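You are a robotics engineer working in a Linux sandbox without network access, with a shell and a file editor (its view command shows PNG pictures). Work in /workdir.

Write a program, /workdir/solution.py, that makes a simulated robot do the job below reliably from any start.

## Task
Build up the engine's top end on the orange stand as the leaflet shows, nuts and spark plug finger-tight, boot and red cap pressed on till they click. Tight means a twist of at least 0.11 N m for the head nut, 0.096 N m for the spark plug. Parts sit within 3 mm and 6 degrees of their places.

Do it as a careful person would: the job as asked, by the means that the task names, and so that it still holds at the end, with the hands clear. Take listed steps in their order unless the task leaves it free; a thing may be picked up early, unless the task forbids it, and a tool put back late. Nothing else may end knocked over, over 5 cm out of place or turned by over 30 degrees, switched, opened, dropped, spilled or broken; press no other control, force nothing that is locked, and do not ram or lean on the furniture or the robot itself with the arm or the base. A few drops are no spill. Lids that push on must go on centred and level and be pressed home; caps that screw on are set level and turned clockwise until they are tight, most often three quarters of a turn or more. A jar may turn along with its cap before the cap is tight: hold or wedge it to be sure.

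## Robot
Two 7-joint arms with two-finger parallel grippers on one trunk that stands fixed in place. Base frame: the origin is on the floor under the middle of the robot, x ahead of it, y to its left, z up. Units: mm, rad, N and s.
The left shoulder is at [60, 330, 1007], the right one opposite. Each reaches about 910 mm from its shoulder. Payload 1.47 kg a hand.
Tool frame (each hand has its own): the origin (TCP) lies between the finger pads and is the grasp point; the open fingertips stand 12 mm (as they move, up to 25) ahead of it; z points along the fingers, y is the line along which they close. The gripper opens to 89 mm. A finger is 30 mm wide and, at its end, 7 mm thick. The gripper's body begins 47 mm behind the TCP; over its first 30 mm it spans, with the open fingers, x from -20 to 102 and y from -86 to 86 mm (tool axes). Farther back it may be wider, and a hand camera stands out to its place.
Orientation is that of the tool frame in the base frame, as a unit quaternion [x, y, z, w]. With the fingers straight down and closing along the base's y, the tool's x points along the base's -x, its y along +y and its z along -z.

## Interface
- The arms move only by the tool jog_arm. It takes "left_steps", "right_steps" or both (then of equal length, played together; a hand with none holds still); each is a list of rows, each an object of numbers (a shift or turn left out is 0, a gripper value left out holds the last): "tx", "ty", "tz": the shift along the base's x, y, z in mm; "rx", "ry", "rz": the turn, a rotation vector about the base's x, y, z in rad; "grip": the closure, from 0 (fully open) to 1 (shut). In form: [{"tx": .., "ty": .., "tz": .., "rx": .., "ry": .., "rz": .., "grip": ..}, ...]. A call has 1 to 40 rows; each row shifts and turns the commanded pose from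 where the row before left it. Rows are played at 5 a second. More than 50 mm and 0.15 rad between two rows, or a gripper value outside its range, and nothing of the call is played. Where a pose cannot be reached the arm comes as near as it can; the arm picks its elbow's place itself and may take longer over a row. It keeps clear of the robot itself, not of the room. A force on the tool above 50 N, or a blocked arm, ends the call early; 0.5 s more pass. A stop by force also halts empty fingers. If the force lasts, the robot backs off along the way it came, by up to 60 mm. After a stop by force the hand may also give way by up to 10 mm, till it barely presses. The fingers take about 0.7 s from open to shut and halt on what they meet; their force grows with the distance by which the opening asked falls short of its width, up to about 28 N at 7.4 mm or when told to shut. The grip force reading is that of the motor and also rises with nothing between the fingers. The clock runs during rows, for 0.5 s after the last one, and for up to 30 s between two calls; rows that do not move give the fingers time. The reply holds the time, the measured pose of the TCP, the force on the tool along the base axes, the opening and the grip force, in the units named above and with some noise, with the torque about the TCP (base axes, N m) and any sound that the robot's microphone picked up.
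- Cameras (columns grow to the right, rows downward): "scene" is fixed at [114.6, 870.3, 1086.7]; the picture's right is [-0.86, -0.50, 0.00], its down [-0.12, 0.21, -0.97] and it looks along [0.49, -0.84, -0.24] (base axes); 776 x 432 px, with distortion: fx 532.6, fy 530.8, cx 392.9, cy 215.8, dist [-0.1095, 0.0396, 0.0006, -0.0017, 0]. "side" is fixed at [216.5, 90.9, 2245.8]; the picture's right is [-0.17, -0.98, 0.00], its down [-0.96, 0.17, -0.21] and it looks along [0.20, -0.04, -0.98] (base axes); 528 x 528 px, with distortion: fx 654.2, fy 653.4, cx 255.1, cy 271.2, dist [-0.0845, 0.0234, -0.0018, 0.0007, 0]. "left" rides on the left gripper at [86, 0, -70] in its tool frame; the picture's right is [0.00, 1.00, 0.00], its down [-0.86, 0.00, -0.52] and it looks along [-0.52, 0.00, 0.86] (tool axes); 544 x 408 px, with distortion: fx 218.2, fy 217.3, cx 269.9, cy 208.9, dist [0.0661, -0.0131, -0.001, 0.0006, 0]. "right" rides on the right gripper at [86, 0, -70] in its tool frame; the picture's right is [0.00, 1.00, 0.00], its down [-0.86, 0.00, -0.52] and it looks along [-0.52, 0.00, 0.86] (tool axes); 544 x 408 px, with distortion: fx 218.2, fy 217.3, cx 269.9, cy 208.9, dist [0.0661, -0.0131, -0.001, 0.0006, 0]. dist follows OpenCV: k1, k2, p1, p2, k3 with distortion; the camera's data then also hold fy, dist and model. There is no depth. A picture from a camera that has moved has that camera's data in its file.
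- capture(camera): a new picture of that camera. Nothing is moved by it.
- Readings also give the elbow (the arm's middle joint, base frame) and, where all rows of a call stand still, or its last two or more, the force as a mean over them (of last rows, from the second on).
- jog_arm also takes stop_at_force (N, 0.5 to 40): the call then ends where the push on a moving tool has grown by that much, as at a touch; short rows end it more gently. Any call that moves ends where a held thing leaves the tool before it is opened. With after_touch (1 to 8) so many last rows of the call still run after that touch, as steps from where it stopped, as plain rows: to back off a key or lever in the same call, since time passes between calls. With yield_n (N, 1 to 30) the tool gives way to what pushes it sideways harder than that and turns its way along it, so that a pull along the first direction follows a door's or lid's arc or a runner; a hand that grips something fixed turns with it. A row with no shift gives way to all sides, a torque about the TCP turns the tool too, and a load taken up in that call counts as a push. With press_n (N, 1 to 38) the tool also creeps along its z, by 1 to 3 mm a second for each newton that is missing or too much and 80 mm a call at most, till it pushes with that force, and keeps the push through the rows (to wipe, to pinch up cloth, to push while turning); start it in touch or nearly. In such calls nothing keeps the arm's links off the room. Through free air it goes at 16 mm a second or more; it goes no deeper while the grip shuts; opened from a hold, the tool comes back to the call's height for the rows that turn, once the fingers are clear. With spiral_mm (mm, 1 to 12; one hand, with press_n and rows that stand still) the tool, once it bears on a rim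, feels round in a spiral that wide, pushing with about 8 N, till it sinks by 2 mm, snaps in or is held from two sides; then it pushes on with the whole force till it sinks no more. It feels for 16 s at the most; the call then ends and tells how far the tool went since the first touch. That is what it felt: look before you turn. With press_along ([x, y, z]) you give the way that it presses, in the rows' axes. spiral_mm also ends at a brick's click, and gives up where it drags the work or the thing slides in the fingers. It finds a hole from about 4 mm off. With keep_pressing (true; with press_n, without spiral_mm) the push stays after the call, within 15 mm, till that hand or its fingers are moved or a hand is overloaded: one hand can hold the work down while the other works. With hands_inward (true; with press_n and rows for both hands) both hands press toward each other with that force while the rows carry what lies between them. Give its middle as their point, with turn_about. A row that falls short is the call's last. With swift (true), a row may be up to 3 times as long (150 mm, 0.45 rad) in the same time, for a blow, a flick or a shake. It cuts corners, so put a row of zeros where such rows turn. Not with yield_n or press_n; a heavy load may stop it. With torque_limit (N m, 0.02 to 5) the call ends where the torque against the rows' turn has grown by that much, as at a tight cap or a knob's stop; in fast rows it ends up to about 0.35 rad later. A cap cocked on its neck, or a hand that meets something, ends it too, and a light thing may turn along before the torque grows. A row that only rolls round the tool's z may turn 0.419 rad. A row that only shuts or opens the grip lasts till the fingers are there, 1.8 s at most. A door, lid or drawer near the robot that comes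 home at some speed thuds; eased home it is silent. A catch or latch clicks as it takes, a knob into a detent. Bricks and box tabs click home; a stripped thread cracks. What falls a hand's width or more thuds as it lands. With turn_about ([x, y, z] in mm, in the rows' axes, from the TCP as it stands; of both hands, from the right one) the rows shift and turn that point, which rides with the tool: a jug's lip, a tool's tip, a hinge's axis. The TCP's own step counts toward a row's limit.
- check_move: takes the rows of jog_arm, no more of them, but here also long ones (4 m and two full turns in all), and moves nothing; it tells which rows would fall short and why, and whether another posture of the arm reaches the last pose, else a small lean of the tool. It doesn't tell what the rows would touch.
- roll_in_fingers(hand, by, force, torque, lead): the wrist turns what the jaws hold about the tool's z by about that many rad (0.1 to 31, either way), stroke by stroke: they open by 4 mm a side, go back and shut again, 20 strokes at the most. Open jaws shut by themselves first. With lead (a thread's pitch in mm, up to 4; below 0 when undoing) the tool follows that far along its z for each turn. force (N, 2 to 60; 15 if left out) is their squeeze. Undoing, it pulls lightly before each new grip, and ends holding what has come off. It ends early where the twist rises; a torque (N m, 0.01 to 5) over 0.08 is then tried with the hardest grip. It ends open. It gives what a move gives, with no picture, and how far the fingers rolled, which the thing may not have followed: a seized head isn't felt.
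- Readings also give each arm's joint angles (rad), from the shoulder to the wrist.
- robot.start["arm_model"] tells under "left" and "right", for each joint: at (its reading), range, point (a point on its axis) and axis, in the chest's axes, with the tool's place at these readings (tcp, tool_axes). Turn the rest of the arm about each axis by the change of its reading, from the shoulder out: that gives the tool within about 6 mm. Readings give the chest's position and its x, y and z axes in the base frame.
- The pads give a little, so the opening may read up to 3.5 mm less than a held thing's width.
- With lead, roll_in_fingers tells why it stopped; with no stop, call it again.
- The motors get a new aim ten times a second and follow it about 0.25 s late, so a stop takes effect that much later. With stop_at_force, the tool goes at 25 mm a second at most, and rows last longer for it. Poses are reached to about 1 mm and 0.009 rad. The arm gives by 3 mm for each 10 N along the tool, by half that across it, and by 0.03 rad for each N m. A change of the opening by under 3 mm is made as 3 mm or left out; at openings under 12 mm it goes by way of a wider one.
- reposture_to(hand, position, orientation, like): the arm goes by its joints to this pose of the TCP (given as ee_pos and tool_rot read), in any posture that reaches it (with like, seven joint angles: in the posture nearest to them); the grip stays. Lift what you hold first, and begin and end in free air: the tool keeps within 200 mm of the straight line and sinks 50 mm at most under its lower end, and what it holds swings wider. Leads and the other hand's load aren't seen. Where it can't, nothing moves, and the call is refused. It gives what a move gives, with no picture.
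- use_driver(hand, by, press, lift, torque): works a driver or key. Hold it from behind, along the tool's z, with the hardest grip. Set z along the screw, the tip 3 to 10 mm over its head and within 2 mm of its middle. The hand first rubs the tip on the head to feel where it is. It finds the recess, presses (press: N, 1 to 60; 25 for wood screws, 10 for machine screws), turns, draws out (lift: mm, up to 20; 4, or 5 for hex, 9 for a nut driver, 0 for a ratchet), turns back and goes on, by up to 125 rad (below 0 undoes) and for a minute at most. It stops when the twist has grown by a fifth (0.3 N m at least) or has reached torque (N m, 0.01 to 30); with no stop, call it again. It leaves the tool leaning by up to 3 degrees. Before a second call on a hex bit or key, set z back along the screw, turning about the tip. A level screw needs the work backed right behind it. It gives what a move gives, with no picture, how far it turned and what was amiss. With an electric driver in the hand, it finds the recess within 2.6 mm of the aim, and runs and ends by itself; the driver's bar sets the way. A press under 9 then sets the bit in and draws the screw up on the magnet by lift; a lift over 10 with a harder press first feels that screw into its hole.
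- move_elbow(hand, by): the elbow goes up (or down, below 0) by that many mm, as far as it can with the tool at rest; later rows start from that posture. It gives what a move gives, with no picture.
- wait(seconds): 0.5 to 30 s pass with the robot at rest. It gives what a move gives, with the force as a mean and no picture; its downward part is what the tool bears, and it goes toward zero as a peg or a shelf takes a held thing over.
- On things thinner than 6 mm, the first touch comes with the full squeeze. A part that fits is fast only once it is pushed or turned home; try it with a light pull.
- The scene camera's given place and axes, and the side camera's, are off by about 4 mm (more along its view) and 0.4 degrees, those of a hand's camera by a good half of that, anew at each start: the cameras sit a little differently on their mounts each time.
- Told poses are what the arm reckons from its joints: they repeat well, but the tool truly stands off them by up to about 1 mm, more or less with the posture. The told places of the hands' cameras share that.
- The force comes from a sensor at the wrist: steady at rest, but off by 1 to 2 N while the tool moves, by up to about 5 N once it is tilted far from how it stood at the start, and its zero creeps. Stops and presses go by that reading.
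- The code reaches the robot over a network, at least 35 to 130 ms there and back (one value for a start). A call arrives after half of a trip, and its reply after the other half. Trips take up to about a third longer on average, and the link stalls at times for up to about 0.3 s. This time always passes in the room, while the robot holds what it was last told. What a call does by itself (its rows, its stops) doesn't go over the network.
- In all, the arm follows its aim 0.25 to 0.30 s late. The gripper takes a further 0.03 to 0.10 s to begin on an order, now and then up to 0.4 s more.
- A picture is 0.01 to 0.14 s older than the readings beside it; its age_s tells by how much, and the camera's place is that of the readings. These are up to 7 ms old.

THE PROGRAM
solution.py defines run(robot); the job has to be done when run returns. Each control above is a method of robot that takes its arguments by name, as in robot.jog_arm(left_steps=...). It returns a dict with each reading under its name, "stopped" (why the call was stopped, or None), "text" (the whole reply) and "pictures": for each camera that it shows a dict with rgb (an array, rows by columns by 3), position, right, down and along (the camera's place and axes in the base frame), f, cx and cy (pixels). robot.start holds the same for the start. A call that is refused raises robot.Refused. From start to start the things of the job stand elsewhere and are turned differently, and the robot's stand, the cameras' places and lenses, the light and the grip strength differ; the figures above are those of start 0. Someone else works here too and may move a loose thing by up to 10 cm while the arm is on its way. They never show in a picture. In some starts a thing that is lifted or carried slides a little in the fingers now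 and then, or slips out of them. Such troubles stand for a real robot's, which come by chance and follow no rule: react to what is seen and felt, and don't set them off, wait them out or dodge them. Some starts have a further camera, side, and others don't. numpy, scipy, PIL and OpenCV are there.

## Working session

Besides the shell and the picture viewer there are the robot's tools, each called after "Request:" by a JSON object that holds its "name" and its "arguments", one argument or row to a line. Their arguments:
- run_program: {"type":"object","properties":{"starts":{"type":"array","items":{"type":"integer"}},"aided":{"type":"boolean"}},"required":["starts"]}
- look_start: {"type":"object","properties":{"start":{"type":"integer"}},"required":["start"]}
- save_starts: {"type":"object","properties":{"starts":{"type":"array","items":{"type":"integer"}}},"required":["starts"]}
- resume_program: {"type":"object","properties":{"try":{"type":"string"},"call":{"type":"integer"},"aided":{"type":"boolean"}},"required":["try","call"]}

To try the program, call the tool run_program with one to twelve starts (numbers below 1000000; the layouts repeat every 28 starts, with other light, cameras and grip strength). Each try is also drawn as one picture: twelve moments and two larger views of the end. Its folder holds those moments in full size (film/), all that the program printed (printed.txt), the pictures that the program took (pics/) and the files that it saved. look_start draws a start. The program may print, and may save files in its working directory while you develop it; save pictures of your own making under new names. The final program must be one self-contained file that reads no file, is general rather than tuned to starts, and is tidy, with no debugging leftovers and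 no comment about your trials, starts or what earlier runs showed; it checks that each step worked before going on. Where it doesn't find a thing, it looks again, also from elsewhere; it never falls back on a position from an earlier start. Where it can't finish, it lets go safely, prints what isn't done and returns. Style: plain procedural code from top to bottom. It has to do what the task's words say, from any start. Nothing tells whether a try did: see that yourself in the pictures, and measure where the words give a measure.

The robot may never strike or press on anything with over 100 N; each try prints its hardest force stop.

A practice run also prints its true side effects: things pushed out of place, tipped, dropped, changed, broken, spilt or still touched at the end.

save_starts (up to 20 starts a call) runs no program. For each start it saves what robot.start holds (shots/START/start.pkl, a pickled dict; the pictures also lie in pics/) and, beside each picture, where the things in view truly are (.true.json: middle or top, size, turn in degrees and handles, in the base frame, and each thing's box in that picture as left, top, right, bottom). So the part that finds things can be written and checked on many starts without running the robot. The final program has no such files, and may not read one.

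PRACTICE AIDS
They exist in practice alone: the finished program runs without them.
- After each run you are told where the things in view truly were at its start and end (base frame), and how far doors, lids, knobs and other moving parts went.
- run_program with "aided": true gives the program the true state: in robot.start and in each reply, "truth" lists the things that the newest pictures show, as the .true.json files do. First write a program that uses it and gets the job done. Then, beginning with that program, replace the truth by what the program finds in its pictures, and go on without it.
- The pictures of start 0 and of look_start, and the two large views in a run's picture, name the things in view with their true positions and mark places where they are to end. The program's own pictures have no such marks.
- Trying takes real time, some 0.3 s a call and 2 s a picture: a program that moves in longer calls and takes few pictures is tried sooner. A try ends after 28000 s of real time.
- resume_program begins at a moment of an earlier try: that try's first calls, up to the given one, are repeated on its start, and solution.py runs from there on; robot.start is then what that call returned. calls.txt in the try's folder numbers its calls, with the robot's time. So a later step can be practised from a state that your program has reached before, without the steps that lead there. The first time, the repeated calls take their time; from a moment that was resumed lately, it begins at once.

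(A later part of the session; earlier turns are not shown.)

View /workdir/tmp/a.png

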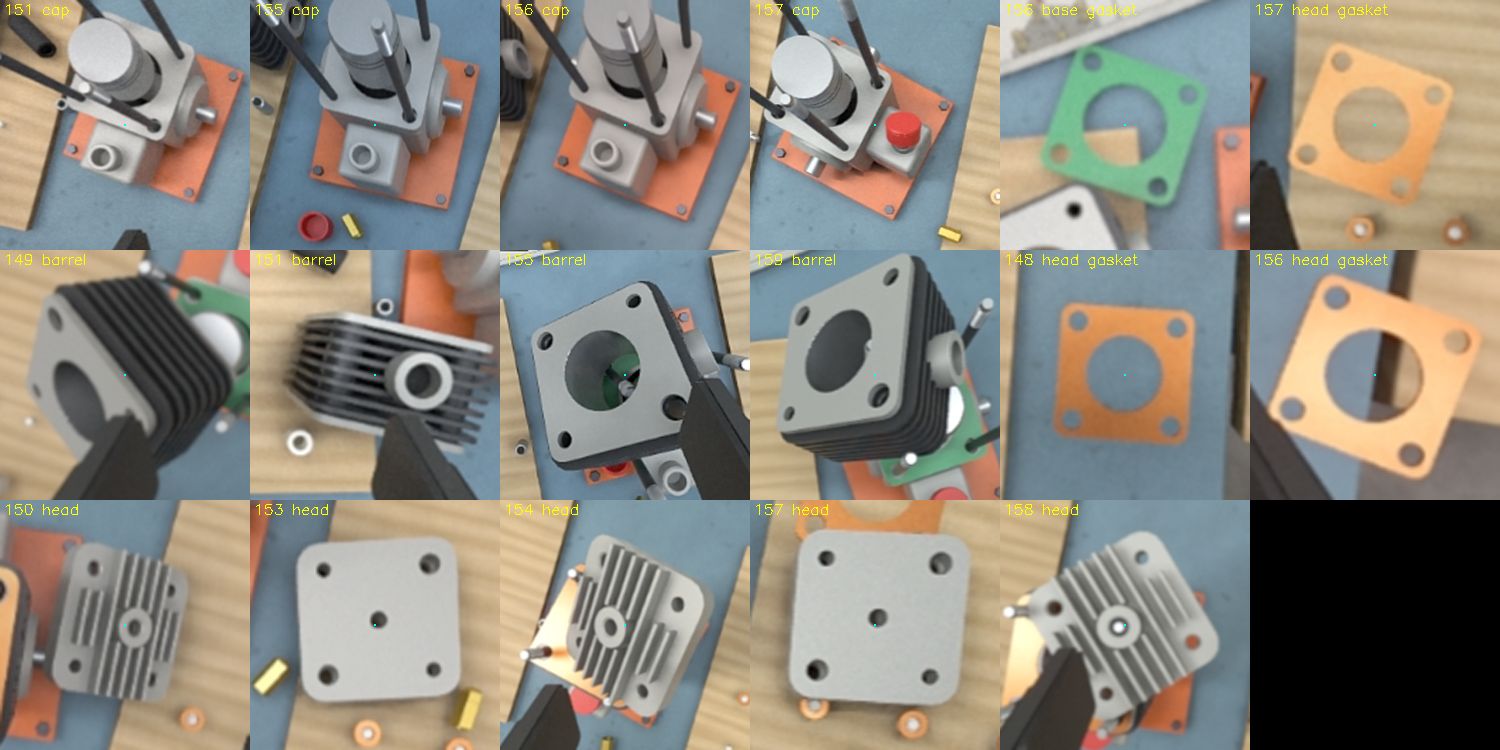

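```bash
cd /workdir/tmp; f(){ sed -n "/FORCED $2/,/^ STEP/p" ../runs/042_start$1/log.txt | grep -v "^ *look\|^ *engine\|None$\|^ *search" | awk '/^ *\.[0-9]/{if($0!~/stopped/ && prev!~/FORCE$/){prev=$0;next}} {prev=$0;print}' | sed -E 's/ J \[[^]]*\]//; s/ +/ /g; s/stopped in row ([0-9]+) \((left|right) hand\)/@\1/; s/(head|base) gasket//; s/ F \[.*Mz [-0-9.]*//' | cut -c1-125 | head -$3; }; echo 148; f 148 "base gasket" 62; echo 154; f 154 "base gasket" 36
```

```text
148
 FORCED  6 14 [603.4 304.3 897.3]
## the  was dropped at 6/14; trying again
 plan  left c8.0 [583.2 285.6 763.1] op89 w86
 again  0.79 [584.8 292.5 751.1] az163.7 tilt1.8 d [-0.8 -0.2 -0.4] T[584. 292. 751.] y74 t178
 plan  left c9.1 [553.7 302.3 774.4] op35 w21
 again  0.80 [584.5 292.5 751.1] az163.7 tilt1.8 d [-0.3 0. -0. ] T[584. 292. 751.] y74 t178
 plan  left c8.6 [553.4 302.3 774.4] op35 w21
 again  0.75 [584.6 292.3 751.1] az163.5 tilt1.9 d [ 0.1 -0.2 0. ] T[584. 292. 751.] y74 t178
 plan  left c8.6 [553.5 302.3 774.4] op35 w21
 .241 l j7 [554.3 302.6 774.1] ln2 tw77 op 35.6 @7: FORCE
 .243 l j6 [552.8 303.4 774.5] ln2 tw77 op 20.1 
 .245 l j4 [553.3 302.5 817.4] ln2 tw77 op 13.9 @4: the held thing left the tool
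## the  slipped out of the fingers; trying again
 plan  left c9.6 [553.5 302.3 774.4] op35 w21
 again  0.77 [592.9 292.8 751. ] az76.6 tilt1.8 d [ 8.3 0.5 -0.1] T[592. 293. 752.] y77 t178
 plan  left c9.7 [561.3 301. 774.3] op35 w21
 again  0.81 [592.8 293.1 751.8] az76.6 tilt2.4 d [-0.1 0.3 0.8] T[592. 293. 752.] y77 t178
 plan  left c7.9 [590. 283. 763.2] op89 w86
 again  0.84 [592.8 292.7 751.7] az77.0 tilt2.5 d [ 0. -0.4 -0.1] T[592. 293. 752.] y77 t178
 plan  left c7.3 [590. 282.6 763. ] op89 w86
 again  0.80 [592.7 292.8 751.8] az77.0 tilt2.3 d [-0. 0.1 0.2] T[592. 293. 752.] y77 t178
 plan  left c8.0 [590.7 285.6 763.6] op89 w86
 .262 l j7 [589.8 285.9 762.1] ln6 tw82 op 88.8 @7: FORCE
 .265 l j4 [591. 285.1 763.2] ln6 tw82 op 86.1 
 .266 l j4 [589.4 285.4 806. ] ln7 tw82 op 79.5 @4: the held thing left the tool
## the  slipped out of the fingers; trying again
 plan  left c8.9 [590.7 285.6 763.6] op89 w86
 again  0.86 [595.1 289.4 752.4] az77.3 tilt2.3 d [ 2.4 -3.4 0.5] T[595. 289. 752.] y77 t178
 plan  left c5.4 [594.7 289.7 764.1] op89 w86
 again  0.79 [594.9 289.2 752. ] az77.3 tilt1.9 d [-0.2 -0.1 -0.4] T[595. 289. 752.] y77 t178
 plan  left c5.5 [594.6 289.5 764.2] op89 w86
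 .274 l j7 [595.4 289. 762.9] ln2 tw82 op 88.8 @7: FORCE
 .277 l j4 [596.5 289.1 767.6] ln1 tw82 op 79.5 @4: the held thing left the tool
## the fingers didn't get hold of the ; trying again
 MAKE_ROOM
 SET_ASIDE
 plan  left c4.4 [626. 282.7 776.2] op35 w21
 plan  left c2.6 [460.2 475.5 764.2] op89 w86
 again  0.83 [593.9 288.6 751.1] az77.4 tilt1.9 d [-1. -0.6 -0.9] T[594. 289. 752.] y78 t178
 plan  left c6.6 [562.3 296.5 774.4] op35 w21
 again  0.79 [594.1 288.9 751.1] az77.2 tilt1.9 d [0.1 0.3 0. ] T[594. 289. 752.] y78 t178
 plan  left c5.5 [562.4 296.9 774.4] op35 w21
 again  0.78 [593.8 289.1 751.8] az77.4 tilt2.4 d [-0.3 0.2 0.6] T[594. 289. 752.] y78 t178
 plan  left c5.9 [624.8 282.8 776.7] op35 w21
 again  0.84 [594. 289.1 751.8] az77.5 tilt2.2 d [ 0.2 -0.1 0. ] T[594. 289. 752.] y78 t178
 plan  left c4.8 [625. 282.8 776.7] op35 w21
 again  0.76 [593.7 288.4 751.2] az77.3 tilt1.8 d [-0.3 -0.7 -0.6] T[594. 289. 752.] y78 t178
 plan  left c6.5 [562. 296.2 774.3] op35 w21
 again  0.80 [593.9 288.9 751.2] az77.3 tilt1.9 d [0.2 0.5 0. ] T[594. 289. 752.] y78 t178
 plan  left c5.5 [562.2 296.8 774.4] op35 w21
## the  can't be made out; trying again
 MAKE_ROOM
 SET_ASIDE
 plan  left c5.5 [562.2 296.8 774.4] op35 w21
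 plan  left c2.6 [460.2 475.5 764.2] op89 w86
 again  0.80 [594. 288.8 751.2] az77.2 tilt1.9 d [ 0.1 -0.1 -0. ] T[594. 289. 752.] y78 t178
 plan  left c5.6 [562.3 296.8 774.4] op35 w21
 again  0.78 [594. 289. 751.8] az77.6 tilt2.3 d [-0. 0.2 0.6] T[594. 289. 752.] y78 t178
 plan  left c5.8 [624.9 282.7 776.6] op35 w21
 again  0.82 [593.9 289.2 752. ] az77.6 tilt2.1 d [-0.1 0.2 0.2] T[594. 289. 752.] y78 t178
 plan  left c4.7 [624.9 282.9 776.7] op35 w21
 again  0.76 [593.6 288.3 751.2] az77.3 tilt1.8 d [-0.3 -0.9 -0.8] T[594. 289. 752.] y78 t178
154
 FORCED  7 17 [657.2 274.3 881.1]
## the  was dropped at 7/17; trying again
 plan  left c8.2 [659.4 333. 820.2] op89 w86
 again  0.64 [660.1 330.4 808.5] az41.8 tilt1.2 d [-1.1 -0.3 0.7] T[661. 330. 810.] y132 t0
 plan  left c4.4 [660.4 330.4 820.4] op89 w86
 again  0.71 [660.2 330.3 809.3] az41.7 tilt0.3 d [ 0.1 -0.1 0.9] T[661. 330. 810.] y132 t0
 plan  left c2.4 [660.2 330.3 820.8] op89 w86
## the fingers didn't get hold of the ; trying again
 plan  left c3.4 [660.2 330.3 820.8] op89 w86
 again  0.70 [659.7 328.6 810.5] az41.9 tilt1.6 d [-0.5 -1.6 1.1] T[660. 329. 810.] y131 t0
 plan  left c3.2 [659.6 328.9 821.4] op89 w86
 again  0.70 [659.6 328.5 810.3] az41.9 tilt1.3 d [-0.1 -0.1 -0.2] T[660. 329. 810.] y131 t0
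 plan  left c3.2 [659.6 328.8 821.5] op89 w86
## the fingers didn't get hold of the ; trying again
 plan  left c2.2 [659.6 328.7 820.9] op89 w86
 again  0.68 [658.3 329.2 809.8] az41.9 tilt1.1 d [-1.3 0.7 -0.5] T[659. 328. 810.] y132 t0
 plan  left c2.5 [658.1 329.2 821.3] op89 w86
 again  0.63 [658.1 328.8 809.3] az42.0 tilt1.1 d [-0.3 -0.4 -0.5] T[659. 328. 810.] y132 t0
 plan  left c3.8 [657.9 328.8 820.1] op89 w86
## the fingers didn't get hold of the ; trying again
 MAKE_ROOM
 SET_ASIDE
 plan  left c2.3 [675.9 308.8 820.6] op89 w86
 plan  left c4.4 [508.1 313. 766.6] op89 w86
 again  0.52 [660.3 326.1 808.6] az42.4 tilt2.5 d [ 2.2 -2.7 -0.6] T[662. 325. 810.] y132 t0
 plan  left c3.4 [676.2 308.8 820.3] op89 w86
 again  0.58 [661.2 324.9 809.6] az42.4 tilt1.3 d [ 0.9 -1.2 1. ] T[662. 325. 810.] y132 t0
 plan  left c1.7 [677.2 307.3 820.8] op89 w86
## the fingers didn't get hold of the ; trying again
 MAKE_ROOM
 again  0.72 [664. 327.3 808.7] az44.3 tilt1.4 d [ 2.8 2.4 -0.9] T[665. 327. 810.] y134 t0
 MAKE_ROOM
 MAKE_ROOM
 SET_ASIDE
 plan  left c3.6 [642.5 306. 818.5] op89 w86
 plan  left c4.6 [499.9 248.7 763. ] op89 w86
```

```bash
cd /workdir/tmp; f(){ sed -n "/FORCED $2/,/^ STEP/p" ../runs/042_start$1/log.txt | grep -v "^ *look\|^ *engine\|None$\|^ *search" | awk '/^ *\.[0-9]/{if($0!~/stopped/){next}} {print}' | sed -E 's/ J \[[^]]*\]//; s/ +/ /g; s/stopped in row ([0-9]+) \((left|right) hand\)/@\1/; s/(head|base) gasket//; s/ F \[.*Mz [-0-9.]*//' | cut -c1-125 | head -$3; }; echo 157 base;  f 157 "base gasket" 16; echo 157 head; f 157 "head gasket" 16;  echo 148; f 148 "head gasket" 24; echo 156; f 156 "head gasket" 18; echo 156b; f 156 "base gasket" 16
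```

```text
157 base
 FORCED  9 13 [644.3 42.5 945.9]
## the  was dropped at 9/13 over its place
 seen  ['0.73/1.00', '0.53/0.78'] None T[600. 165. 756.] y-154 t8
 seen  ['0.53/0.78', '0.53/0.75'] None T[600. 165. 756.] y-154 t8
 seen  ['0.53/0.75', '0.47/0.75'] None T[600. 165. 756.] y-154 t8
## the  isn't seen in its place; trying again
 plan  left c6.7 [574. 152.4 780.8] op35 w21
 again  0.85 [600. 164.3 756.3] az26.0 tilt7.6 d [-0.4 -0.7 0.6] T[600. 165. 756.] y-154 t8
 plan  left c6.4 [573.6 151.4 781.3] op35 w21
 again  0.85 [600.3 164.4 756.5] az26.1 tilt7.3 d [0.3 0.1 0.2] T[600. 165. 756.] y-154 t8
 plan  left c6.4 [573.9 151.3 781.3] op35 w21
 .489 l j6 [574.3 150.9 784.2] ln7 tw136 op 34.8 @6: FORCE
## the fingers met something beside the ; trying again
 plan  left c6.6 [588.5 194.5 777.4] op35 w21
 again  0.81 [601.7 164.2 756.5] az27.3 tilt8.0 d [ 1.4 -0.2 0. ] T[601. 164. 756.] y-152 t8
 plan  left c6.4 [589.6 194.1 777.7] op35 w21
157 head
 FORCED  7 15 [ 662.5 -107.7 923.4]
## the  was dropped at 7/15; trying again
 MAKE_ROOM
 SET_ASIDE
 again  0.62 [ 665.8 -133.3 750. ] az164.5 tilt0.0 d [-2.3 0.2 0.3] T[ 667. -136. 750.] y164 t0
 MAKE_ROOM
 SET_ASIDE
 MAKE_ROOM
 SET_ASIDE
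 DRAG
 again  0.57 [ 666.6 -134.4 750. ] az164.3 tilt0.0 d [ 0.8 -1. -0. ] T[ 667. -136. 750.] y164 t0
 .1084 r j5 [ 675.9 -136.5 773.4] ln15 tw-33 op 61.9 @5: FORCE
## the  isn't where it was seen; trying again
 MAKE_ROOM
 SET_ASIDE
 again  0.65 [ 696.3 -143.7 750. ] az13.7 tilt0.0 d [-1.7 -0.1 1.2] T[ 698. -147. 750.] y-167 t0
148
 FORCED  6 10 [ 486.8 -373.1 1026.8]
## the  was dropped at 6/10; trying again
 MAKE_ROOM
 SET_ASIDE
 plan  right c3.9 [ 485.8 -301. 753.3] op89 w86
 plan  left c2.2 [403. 46. 759.4] op89 w86
 again  0.64 [ 484.3 -302.5 740.5] az179.4 tilt0.0 d [-1.4 -1.8 -0.7] T[ 485. -301. 741.] y180 t0
## the  can't be taken as it lies; trying again
 MAKE_ROOM
 SET_ASIDE
 again  0.55 [ 484.8 -301. 740.5] az179.5 tilt0.0 d [0.5 1.5 0. ] T[ 485. -301. 741.] y180 t0
 MAKE_ROOM
 SET_ASIDE
 MAKE_ROOM
 SET_ASIDE
 DRAG
 MAKE_ROOM
 SET_ASIDE
 again  0.52 [ 485.6 -300.6 740.5] az-0.4 tilt0.1 d [-0.4 0.7 0.2] T[ 485. -301. 741.] y180 t0
 MAKE_ROOM
 SET_ASIDE
 MAKE_ROOM
 SET_ASIDE
 DRAG
156
 FORCED  5 11 [ 536.7 -343.1 972.6]
## the  was dropped at 5/11; trying again
 plan  right c6.2 [ 467.2 -385.5 765.6] op35 w21
 again  0.67 [ 460.3 -417. 740.4] az-12.1 tilt0.1 d [ 0.1 -0.5 -0.6] T[ 461. -417. 741.] y168 t180
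## the  can't be taken as it lies; trying again
 MAKE_ROOM
 SET_ASIDE
 again  0.67 [ 460.6 -417.1 740.4] az-12.2 tilt0.0 d [ 0.2 -0.1 0. ] T[ 461. -417. 741.] y168 t180
 MAKE_ROOM
 SET_ASIDE
 MAKE_ROOM
 SET_ASIDE
 DRAG
 plan  right c6.2 [ 467.2 -385.3 765.4] op35 w21
 again  0.67 [ 460.2 -416.8 740.4] az-102.2 tilt0.1 d [-0. -0.4 -0.6] T[ 461. -417. 741.] y168 t180
## the  can't be taken as it lies; trying again
 MAKE_ROOM
 SET_ASIDE
156b
 FORCED  11 17 [618.1 178.2 944.5]
## the  was dropped at 11/17 over its place
 seen  ['0.80/1.00', '0.48/0.77'] None T[693. 249. 747.] y-113 t172
 seen  ['0.48/0.77', '0.53/0.78'] None T[693. 249. 747.] y-113 t172
 seen  ['0.53/0.78', '0.48/0.77'] None T[693. 249. 747.] y-113 t172
## the  isn't seen in its place; trying again
 MAKE_ROOM
 SET_ASIDE
 again  0.85 [692.8 247.6 747. ] az-23.8 tilt7.7 d [-0.1 -1.4 -0. ] T[693. 249. 747.] y-113 t172
 MAKE_ROOM
 SET_ASIDE
 MAKE_ROOM
 SET_ASIDE
 DRAG
 MAKE_ROOM
 SET_ASIDE
```

```bash
cd /workdir; wc -l src/*; cat src/a_geometry.py src/b_vision.py
```

```text
   114 src/a_geometry.py
   218 src/b_vision.py
   149 src/c_models.py
   314 src/d_find.py
   123 src/e_space.py
   409 src/f_plan.py
   159 src/g_motion.py
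   292 src/h_look.py
   528 src/i_steps.py
  2306 total
"""Builds the engine's top end on its stand, in the leaflet's order.

Every thing is a small model of convex solids with a pose (a 4 x 4 matrix). The
hand cameras find the poses by laying the models' edges onto the pictures. A
height map of all that was found tells which grasps and ways are free.
Units: mm, N and s; angles in degrees unless they come from or go to the robot.
"""
import contextlib
import functools
import itertools

import cv2
import numpy as np
from scipy.ndimage import maximum_filter1d
from scipy.optimize import linprog
from scipy.spatial import ConvexHull
from scipy.spatial.transform import Rotation, Slerp

HANDS = ("left", "right")
UP = np.array([0.0, 0.0, 1.0])
LEVEL = np.array([1.0, 1.0, 0.0])
DOWN = np.diag([1.0, -1.0, -1.0])  # the tool with its fingers down and its camera toward +x
OPEN = 89.0
GIVE = 0.5  # how far the hand draws back after a touch


class Failed(Exception):
    """A step can't be finished."""


class Missed(Exception):
    """One try at a step went wrong; it can be tried again."""


# ---------------------------------------------------------------- geometry

def unit(vector):
    return vector / (np.linalg.norm(vector, axis=-1, keepdims=True) + 1e-12)


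def turn(axis, degrees):
    return Rotation.from_euler(axis, degrees, degrees=True).as_matrix()


def frame(place=(0, 0, 0), rotation=np.eye(3)):
    pose = np.eye(4)
    pose[:3, :3], pose[:3, 3] = rotation, place
    return pose


def shifted(pose, by):
    return frame(pose[:3, 3] + by, pose[:3, :3])


def apart(rotations, other):
    """The angles between rotations."""
    return np.degrees(np.arccos(np.clip(((rotations * other).sum((-1, -2)) - 1) / 2, -1, 1)))


def carry(pose, points):
    """Takes points from the pose's own axes to those in which the pose is given."""
    return np.asarray(points, float) @ pose[:3, :3].T + pose[:3, 3]


def bearing(vector):
    return np.degrees(np.arctan2(vector[..., 1], vector[..., 0]))


def wrapped(degrees):
    return (degrees + 180) % 360 - 180


def heading(degrees):
    return np.array([np.cos(np.radians(degrees)), np.sin(np.radians(degrees)), 0.0])


def circle(radius, z, x=0.0, y=0.0, sides=24):
    angle = np.arange(sides) * 2 * np.pi / sides
    return np.c_[x + radius * np.cos(angle), y + radius * np.sin(angle), np.full(sides, z)]


def oblong(x0, x1, y0, y1, z, corner=0.0):
    """A level rectangle with rounded corners, anticlockwise."""
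    centres = [(x1 - corner, y1 - corner), (x0 + corner, y1 - corner),
               (x0 + corner, y0 + corner), (x1 - corner, y0 + corner)]
    steps = (0, 30, 60, 90) if corner else (0,)
    return np.array([np.r_[centre, z] + corner * heading(90 * i + step)
                     for i, centre in enumerate(centres) for step in steps])


def solid(*outlines):
    """The convex body round the given outlines: its corners and its bounding planes."""
    corners = np.vstack(outlines)
    return {"corners": corners, "planes": np.unique(ConvexHull(corners).equations.round(3), axis=0)}


def post(radius, z0, z1, x=0.0, y=0.0, sides=24):
    return solid(circle(radius, z0, x, y, sides), circle(radius, z1, x, y, sides))


def block(x0, x1, y0, y1, z0, z1, corner=0.0):
    return solid(oblong(x0, x1, y0, y1, z0, corner), oblong(x0, x1, y0, y1, z1, corner))


def rim(points, shade, depth=0.0, hole=False):
    """A level edge to look for. The shade lies inside it, or round it if it is a hole's."""
    points = points[::-1] if hole else points
    return {"from": points, "to": np.roll(points, -1, axis=0), "shade": shade, "depth": depth}


def outline(body, shade):
    """The silhouette of a solid, as an edge to look for."""
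    return {"body": body, "shade": shade}

# ---------------------------------------------------------------- pictures

WOOD, BENCH = np.array([0.16, 0.25]), np.array([-0.23, -0.14])  # log(R/G), log(G/B) against grey


def ramp(values, low, high):
    return np.clip((values - low) / (high - low), 0, 1)


def log_colours(rgb):
    """Log brightness, log(R/G) and log(G/B) of each pixel."""
    logs = np.log(cv2.GaussianBlur(rgb.astype(np.float32), (0, 0), 0.6) + 8)
    return np.dstack([logs.mean(2), logs[..., 0] - logs[..., 1], logs[..., 1] - logs[..., 2]])


def colour_cast(rgb):
    """A camera's brightness and cast, from the bench top in one of its pictures."""
    colours = log_colours(rgb)[:240].reshape(-1, 3)
    bench = colours[colours[:, 1] + colours[:, 2] < np.percentile(colours[:, 1] + colours[:, 2], 5) + 0.12]
    return np.median(bench, axis=0) - np.r_[-0.18, BENCH]


def shades(rgb, cast):
    """Maps of how much each pixel looks like each kind of surface, in hundredths."""
    light, red, yellow = np.moveaxis(log_colours(rgb) - cast, 2, 0)
    blurred = cv2.GaussianBlur(rgb.astype(np.float32), (0, 0), 0.6)
    burnt = blurred[..., 0] > 245  # overexposed wood is redder than it reads
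    red[burnt] = np.maximum(red, np.minimum(yellow / WOOD[1], 1) * WOOD[0])[burnt]
    maps = {
        "warm": ramp(red, 0.2, 0.5),
        "red": np.minimum(ramp(red - yellow, 0.3, 0.6), ramp(-yellow, -0.3, -0.15)),
        "copper": np.minimum(ramp(red, 0.22, 0.42), ramp(yellow - red, -0.16, -0.04)),
        "green": np.minimum(ramp(-red, 0, 0.5), ramp(yellow, -0.05, 0.25)),
        "brass": np.minimum(ramp(yellow, 0.3, 0.62), ramp(yellow - red, 0.15, 0.4)),
        "grey": 1 - ramp(np.abs(red + yellow), 0.05, 0.35),
        "black": 1 - ramp(np.exp(light), 0.25, 0.7),
        "yellow": 1.5 * ramp(yellow, -0.3, 0.7),
        "log light": light + 1.5,
        "light": ramp(np.exp(light), 0.2, 1.2),
        "wood": 1 - ramp(np.hypot(red - WOOD[0], yellow - WOOD[1]), 0.08, 0.2),
        "any": blurred / 100,
    }
    maps["bright grey"] = np.minimum(maps["grey"], 1 - maps["black"])
    maps["white"] = np.minimum(maps["grey"], ramp(light, -0.3, 0.1))
    return {name: np.clip(100 * values + 0.5, 0, 255).astype(np.uint8) for name, values in maps.items()}


def told_eye(picture):
    axes = np.array([picture["right"], picture["down"], picture["along"]], float).T
    return frame(picture["position"], Rotation.from_matrix(axes).as_matrix())


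def make_view(picture, eye, cast, own=()):
    """A picture with its camera's pose and the robot's own parts that stand in it."""
    return {"eye": eye, "focal": np.array([picture["f"], picture["fy"]]),
            "centre": np.array([picture["cx"], picture["cy"]]), "dist": picture["dist"],
            "size": picture["rgb"].shape[1::-1], "shades": shades(picture["rgb"], cast),
            "gain": 150 / np.exp(cast[0]), "own": list(own)}


def pixels(view, points):
    local = (points - view["eye"][:3, 3]) @ view["eye"][:3, :3]
    x, y = np.moveaxis(local[..., :2] / np.maximum(local[..., 2:], 1), -1, 0)
    k1, k2, p1, p2, k3 = view["dist"]
    r2 = np.minimum(x * x + y * y, 3)
    gain = 1 + r2 * (k1 + r2 * (k2 + r2 * k3))
    bent = np.stack([x * gain + 2 * p1 * x * y + p2 * (r2 + 2 * x * x),
                     y * gain + 2 * p2 * x * y + p1 * (r2 + 2 * y * y)], axis=-1)
    return bent * view["focal"] + view["centre"]


def in_picture(view, spots, margin=3):
    width, height = view["size"]
    return ((spots > margin) & (spots < [width - margin, height - 30 - margin])).all(-1)


def sample(hundredths, spots):
    x, y = np.moveaxis(np.clip(spots, -9, 4000).astype(np.float32), -1, 0)
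    return cv2.remap(hundredths, x, y, cv2.INTER_LINEAR, borderMode=cv2.BORDER_REPLICATE) / np.float32(100)


def hidden(view, points, things):
    """Which points lie behind a solid of these things, as the camera sees them."""
    eye = view["eye"][:3, 3]
    rays = points - eye
    rays = rays - 3 * unit(rays)
    behind = np.zeros(len(points), bool)
    for thing in things:
        pose = thing["pose"]
        start, ways = (eye - pose[:3, 3]) @ pose[:3, :3], rays @ pose[:3, :3]
        for body in thing["model"]["solids"]:
            gaps = body["planes"][:, :3] @ start + body["planes"][:, 3]
            rates = ways @ body["planes"][:, :3].T + 1e-9
            reach = -gaps / rates
            enters = np.where(rates < 0, reach, 0).max(1)
            behind |= np.maximum(enters, 0) < np.where(rates > 0, reach, 1).min(1, initial=1)
    return behind


def edge_points(view, model, pose, others):
    """Points on the model's edges that the view shows, with their direction and shade."""
    eye = carry(np.linalg.inv(pose), view["eye"][:3, 3])
    points, ways, names = [], [], []
    for edge in model["edges"]:
        if "body" in edge:
            corners = edge["body"]["corners"]
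            spots = pixels(view, carry(pose, corners)).astype(np.float32)
            start = corners[cv2.convexHull(spots, clockwise=True, returnPoints=False).ravel()]
            end = np.roll(start, -1, axis=0)
        else:
            start, end = edge["from"], edge["to"]
            wall_shows = (np.cross(end - start, UP) * (eye - start)).sum(1) > 0
            drop = np.outer(wall_shows, UP) * edge["depth"]
            start, end = start - drop, end - drop
        lengths = np.linalg.norm(pixels(view, carry(pose, end)) - pixels(view, carry(pose, start)), axis=1)
        lengths = np.minimum(lengths, 600) + 1e-6
        count = int(np.clip(lengths.sum() / 2.5, 8, 70))
        along = (np.arange(count) + 0.5) / count * lengths.sum()
        index = np.searchsorted(np.cumsum(lengths), along)
        share = 1 - (np.cumsum(lengths)[index] - along) / lengths[index]
        points.append(start[index] + share[:, None] * (end - start)[index])
        ways.append(unit(end - start)[index])
        names += [edge["shade"]] * count
    points, ways, names = np.vstack(points), np.vstack(ways), np.array(names)
    placed = carry(pose, points)
    shown = in_picture(view, pixels(view, placed))
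    blockers = [{"model": model, "pose": pose}] + view["own"] + list(others)
    shown[shown] = ~hidden(view, placed[shown], blockers)
    return points[shown], ways[shown], names[shown], len(points)


def edge_offsets(view, spots, normals, names, span):
    """How far outward from each spot the picture's edge lies (px), and how clear it is."""
    steps = np.arange(-span - 1.5, span + 1.6, 0.5)
    lines = spots[:, None] + steps[:, None] * normals[:, None]
    falls = np.zeros((len(spots), len(steps) - 4))
    colours = view["gain"] * sample(view["shades"]["any"], lines)
    contrast = np.abs(colours[:, :-4] - colours[:, 4:]).max(2)
    for name in set(names):
        chosen = names == name
        falls[chosen] = contrast[chosen] * (1.0 if name == "any" else 0.5 if name in ("warm", "yellow") else 0.0)
        if name != "any":
            values = sample(view["shades"][name], lines[chosen])
            falls[chosen] += values[:, :-4] - values[:, 4:]
    steps, rows = steps[2:-2], np.arange(len(spots))
    best = 1 + (falls * np.exp(-0.5 * (steps / span) ** 2))[:, 1:-1].argmax(1)
    before, at, after = (falls[rows, best + i] for i in (-1, 0, 1))
    between = np.clip((before - after) / np.minimum(2 * (before - 2 * at + after), -1e-6), -1, 1)
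    return steps[best] + 0.5 * between, ramp(at, 0.03, 0.25)


def likeness(model, pose, views, others, shifts=np.zeros((1, 3))):
    """How well the model's marked surfaces have their shades, from 0 to 1, for each shift of its pose."""
    values = [np.full((len(shifts), 3), 0.7 if model["marks"] else 1.0)]
    for mark, view in itertools.product(model["marks"], views):
        points, normals = carry(pose, mark["points"]), mark["normals"] @ pose[:3, :3].T
        shown = (normals * unit(view["eye"][:3, 3] - points)).sum(1) > 0.25
        shown &= in_picture(view, pixels(view, points)) & (normals[:, 2] > 0.7 if mark["upper"] else True)
        points = points[shown]
        points = points[~hidden(view, points, [{"model": model, "pose": pose}] + view["own"] + list(others))]
        if len(points):
            values.append(sample(view["shades"][mark["shade"]], pixels(view, points + shifts[:, None])))
    return np.hstack(values).mean(1)


def fit(model, guess, views, spread, others=(), spans=(6, 4, 3, 2, 2)):
    """Moves a model from the guessed pose onto its edges in the views.

    spread says how far off the guess may be: mm along and degrees about the base's axes.
    Returns the pose, the share of its edges that was found, and the share that was in sight.
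    """
    firmness = 1 / np.r_[spread[:3], np.radians(spread[3:]), 0.4] ** 2
    middle = carry(guess, model["middle"])
    change, pose, score, in_sight = np.zeros(7), guess, 0.0, 0.0
    for round_, span in enumerate(spans):
        if round_ % 2 == 0:
            edges = [edge_points(view, model, pose, others) for view in views]
            in_sight = max(len(points) / total for points, _, _, total in edges)
        matrix, pull, found = np.diag(firmness), -firmness * change, []
        for view, (points, ways, names, _) in zip(views, edges):
            if len(points) < 6:
                continue
            placed = carry(pose, points)
            spots = pixels(view, placed)
            slopes = np.stack([pixels(view, placed + axis) - spots for axis in np.eye(3)], axis=-1)
            tangents = unit(np.einsum("nij,nj->ni", slopes, ways @ pose[:3, :3].T))
            normals = np.c_[-tangents[:, 1], tangents[:, 0]]
            offsets, clear = edge_offsets(view, spots, normals, names, span)
            offsets -= change[6]
            shift = np.einsum("ni,nij->nj", normals, slopes)
            rows = np.c_[shift, np.cross(placed - middle - change[:3], shift), np.ones(len(spots))]
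            weights = clear / (1 + (offsets / (0.35 * span)) ** 2) ** 2 * 4 / span
            matrix += rows.T @ (rows * weights[:, None])
            pull += rows.T @ (offsets * weights)
            found.append(clear * np.exp(-0.5 * (offsets / 0.8) ** 2))
        if not found:
            return guess, 0.0, 0.0
        change += np.linalg.solve(matrix, pull)
        rotation = Rotation.from_rotvec(change[3:6]).as_matrix() @ guess[:3, :3]
        pose = frame(middle + change[:3] - rotation @ model["middle"], rotation)
        score = float(np.concatenate(found).mean())
    return pose, score * (0.3 + 0.7 * likeness(model, pose, views, others)[0]), in_sight


def true_mount(pictures, told, opening):
    """Where a hand camera truly sits in its tool's frame, from the open fingers in its pictures."""
    lines = np.array([[(14.9, -53.0, -8), (14.9, -53.0, -24)], [(14.9, -52.1, 9), (14.9, -52.1, -2)],
                      [(14.9, -48, 10.7), (14.9, -50.5, 10.7)], [(-10, -44.4, 10.6), (10, -44.4, 10.6)],
                      [(-14.4, -44.4, -21), (-14.4, -44.4, 7)]]) + [0, 44.4 - opening / 2, 0]
    lines = np.vstack([lines, lines[:, ::-1] * [1, -1, 1]])
    fingers = {"solids": [], "marks": [], "middle": told[:3, 3],
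               "edges": [{"from": line[:1], "to": line[1:], "shade": "finger", "depth": 0} for line in lines]}
    blurred = np.mean([picture["rgb"] for picture in pictures], axis=0)
    view = make_view(dict(pictures[0], rgb=blurred), told, np.array([5.0, 0, 0]))
    view["shades"]["finger"] = 255 - view["shades"]["any"].mean(2)
    pose, score, _ = fit(fingers, np.eye(4), [view], [3, 3, 3, 0.06, 0.06, 0.1], spans=(14, 10, 6, 3, 2, 2))
    return np.linalg.inv(pose) @ told if score > 0.5 else told
```

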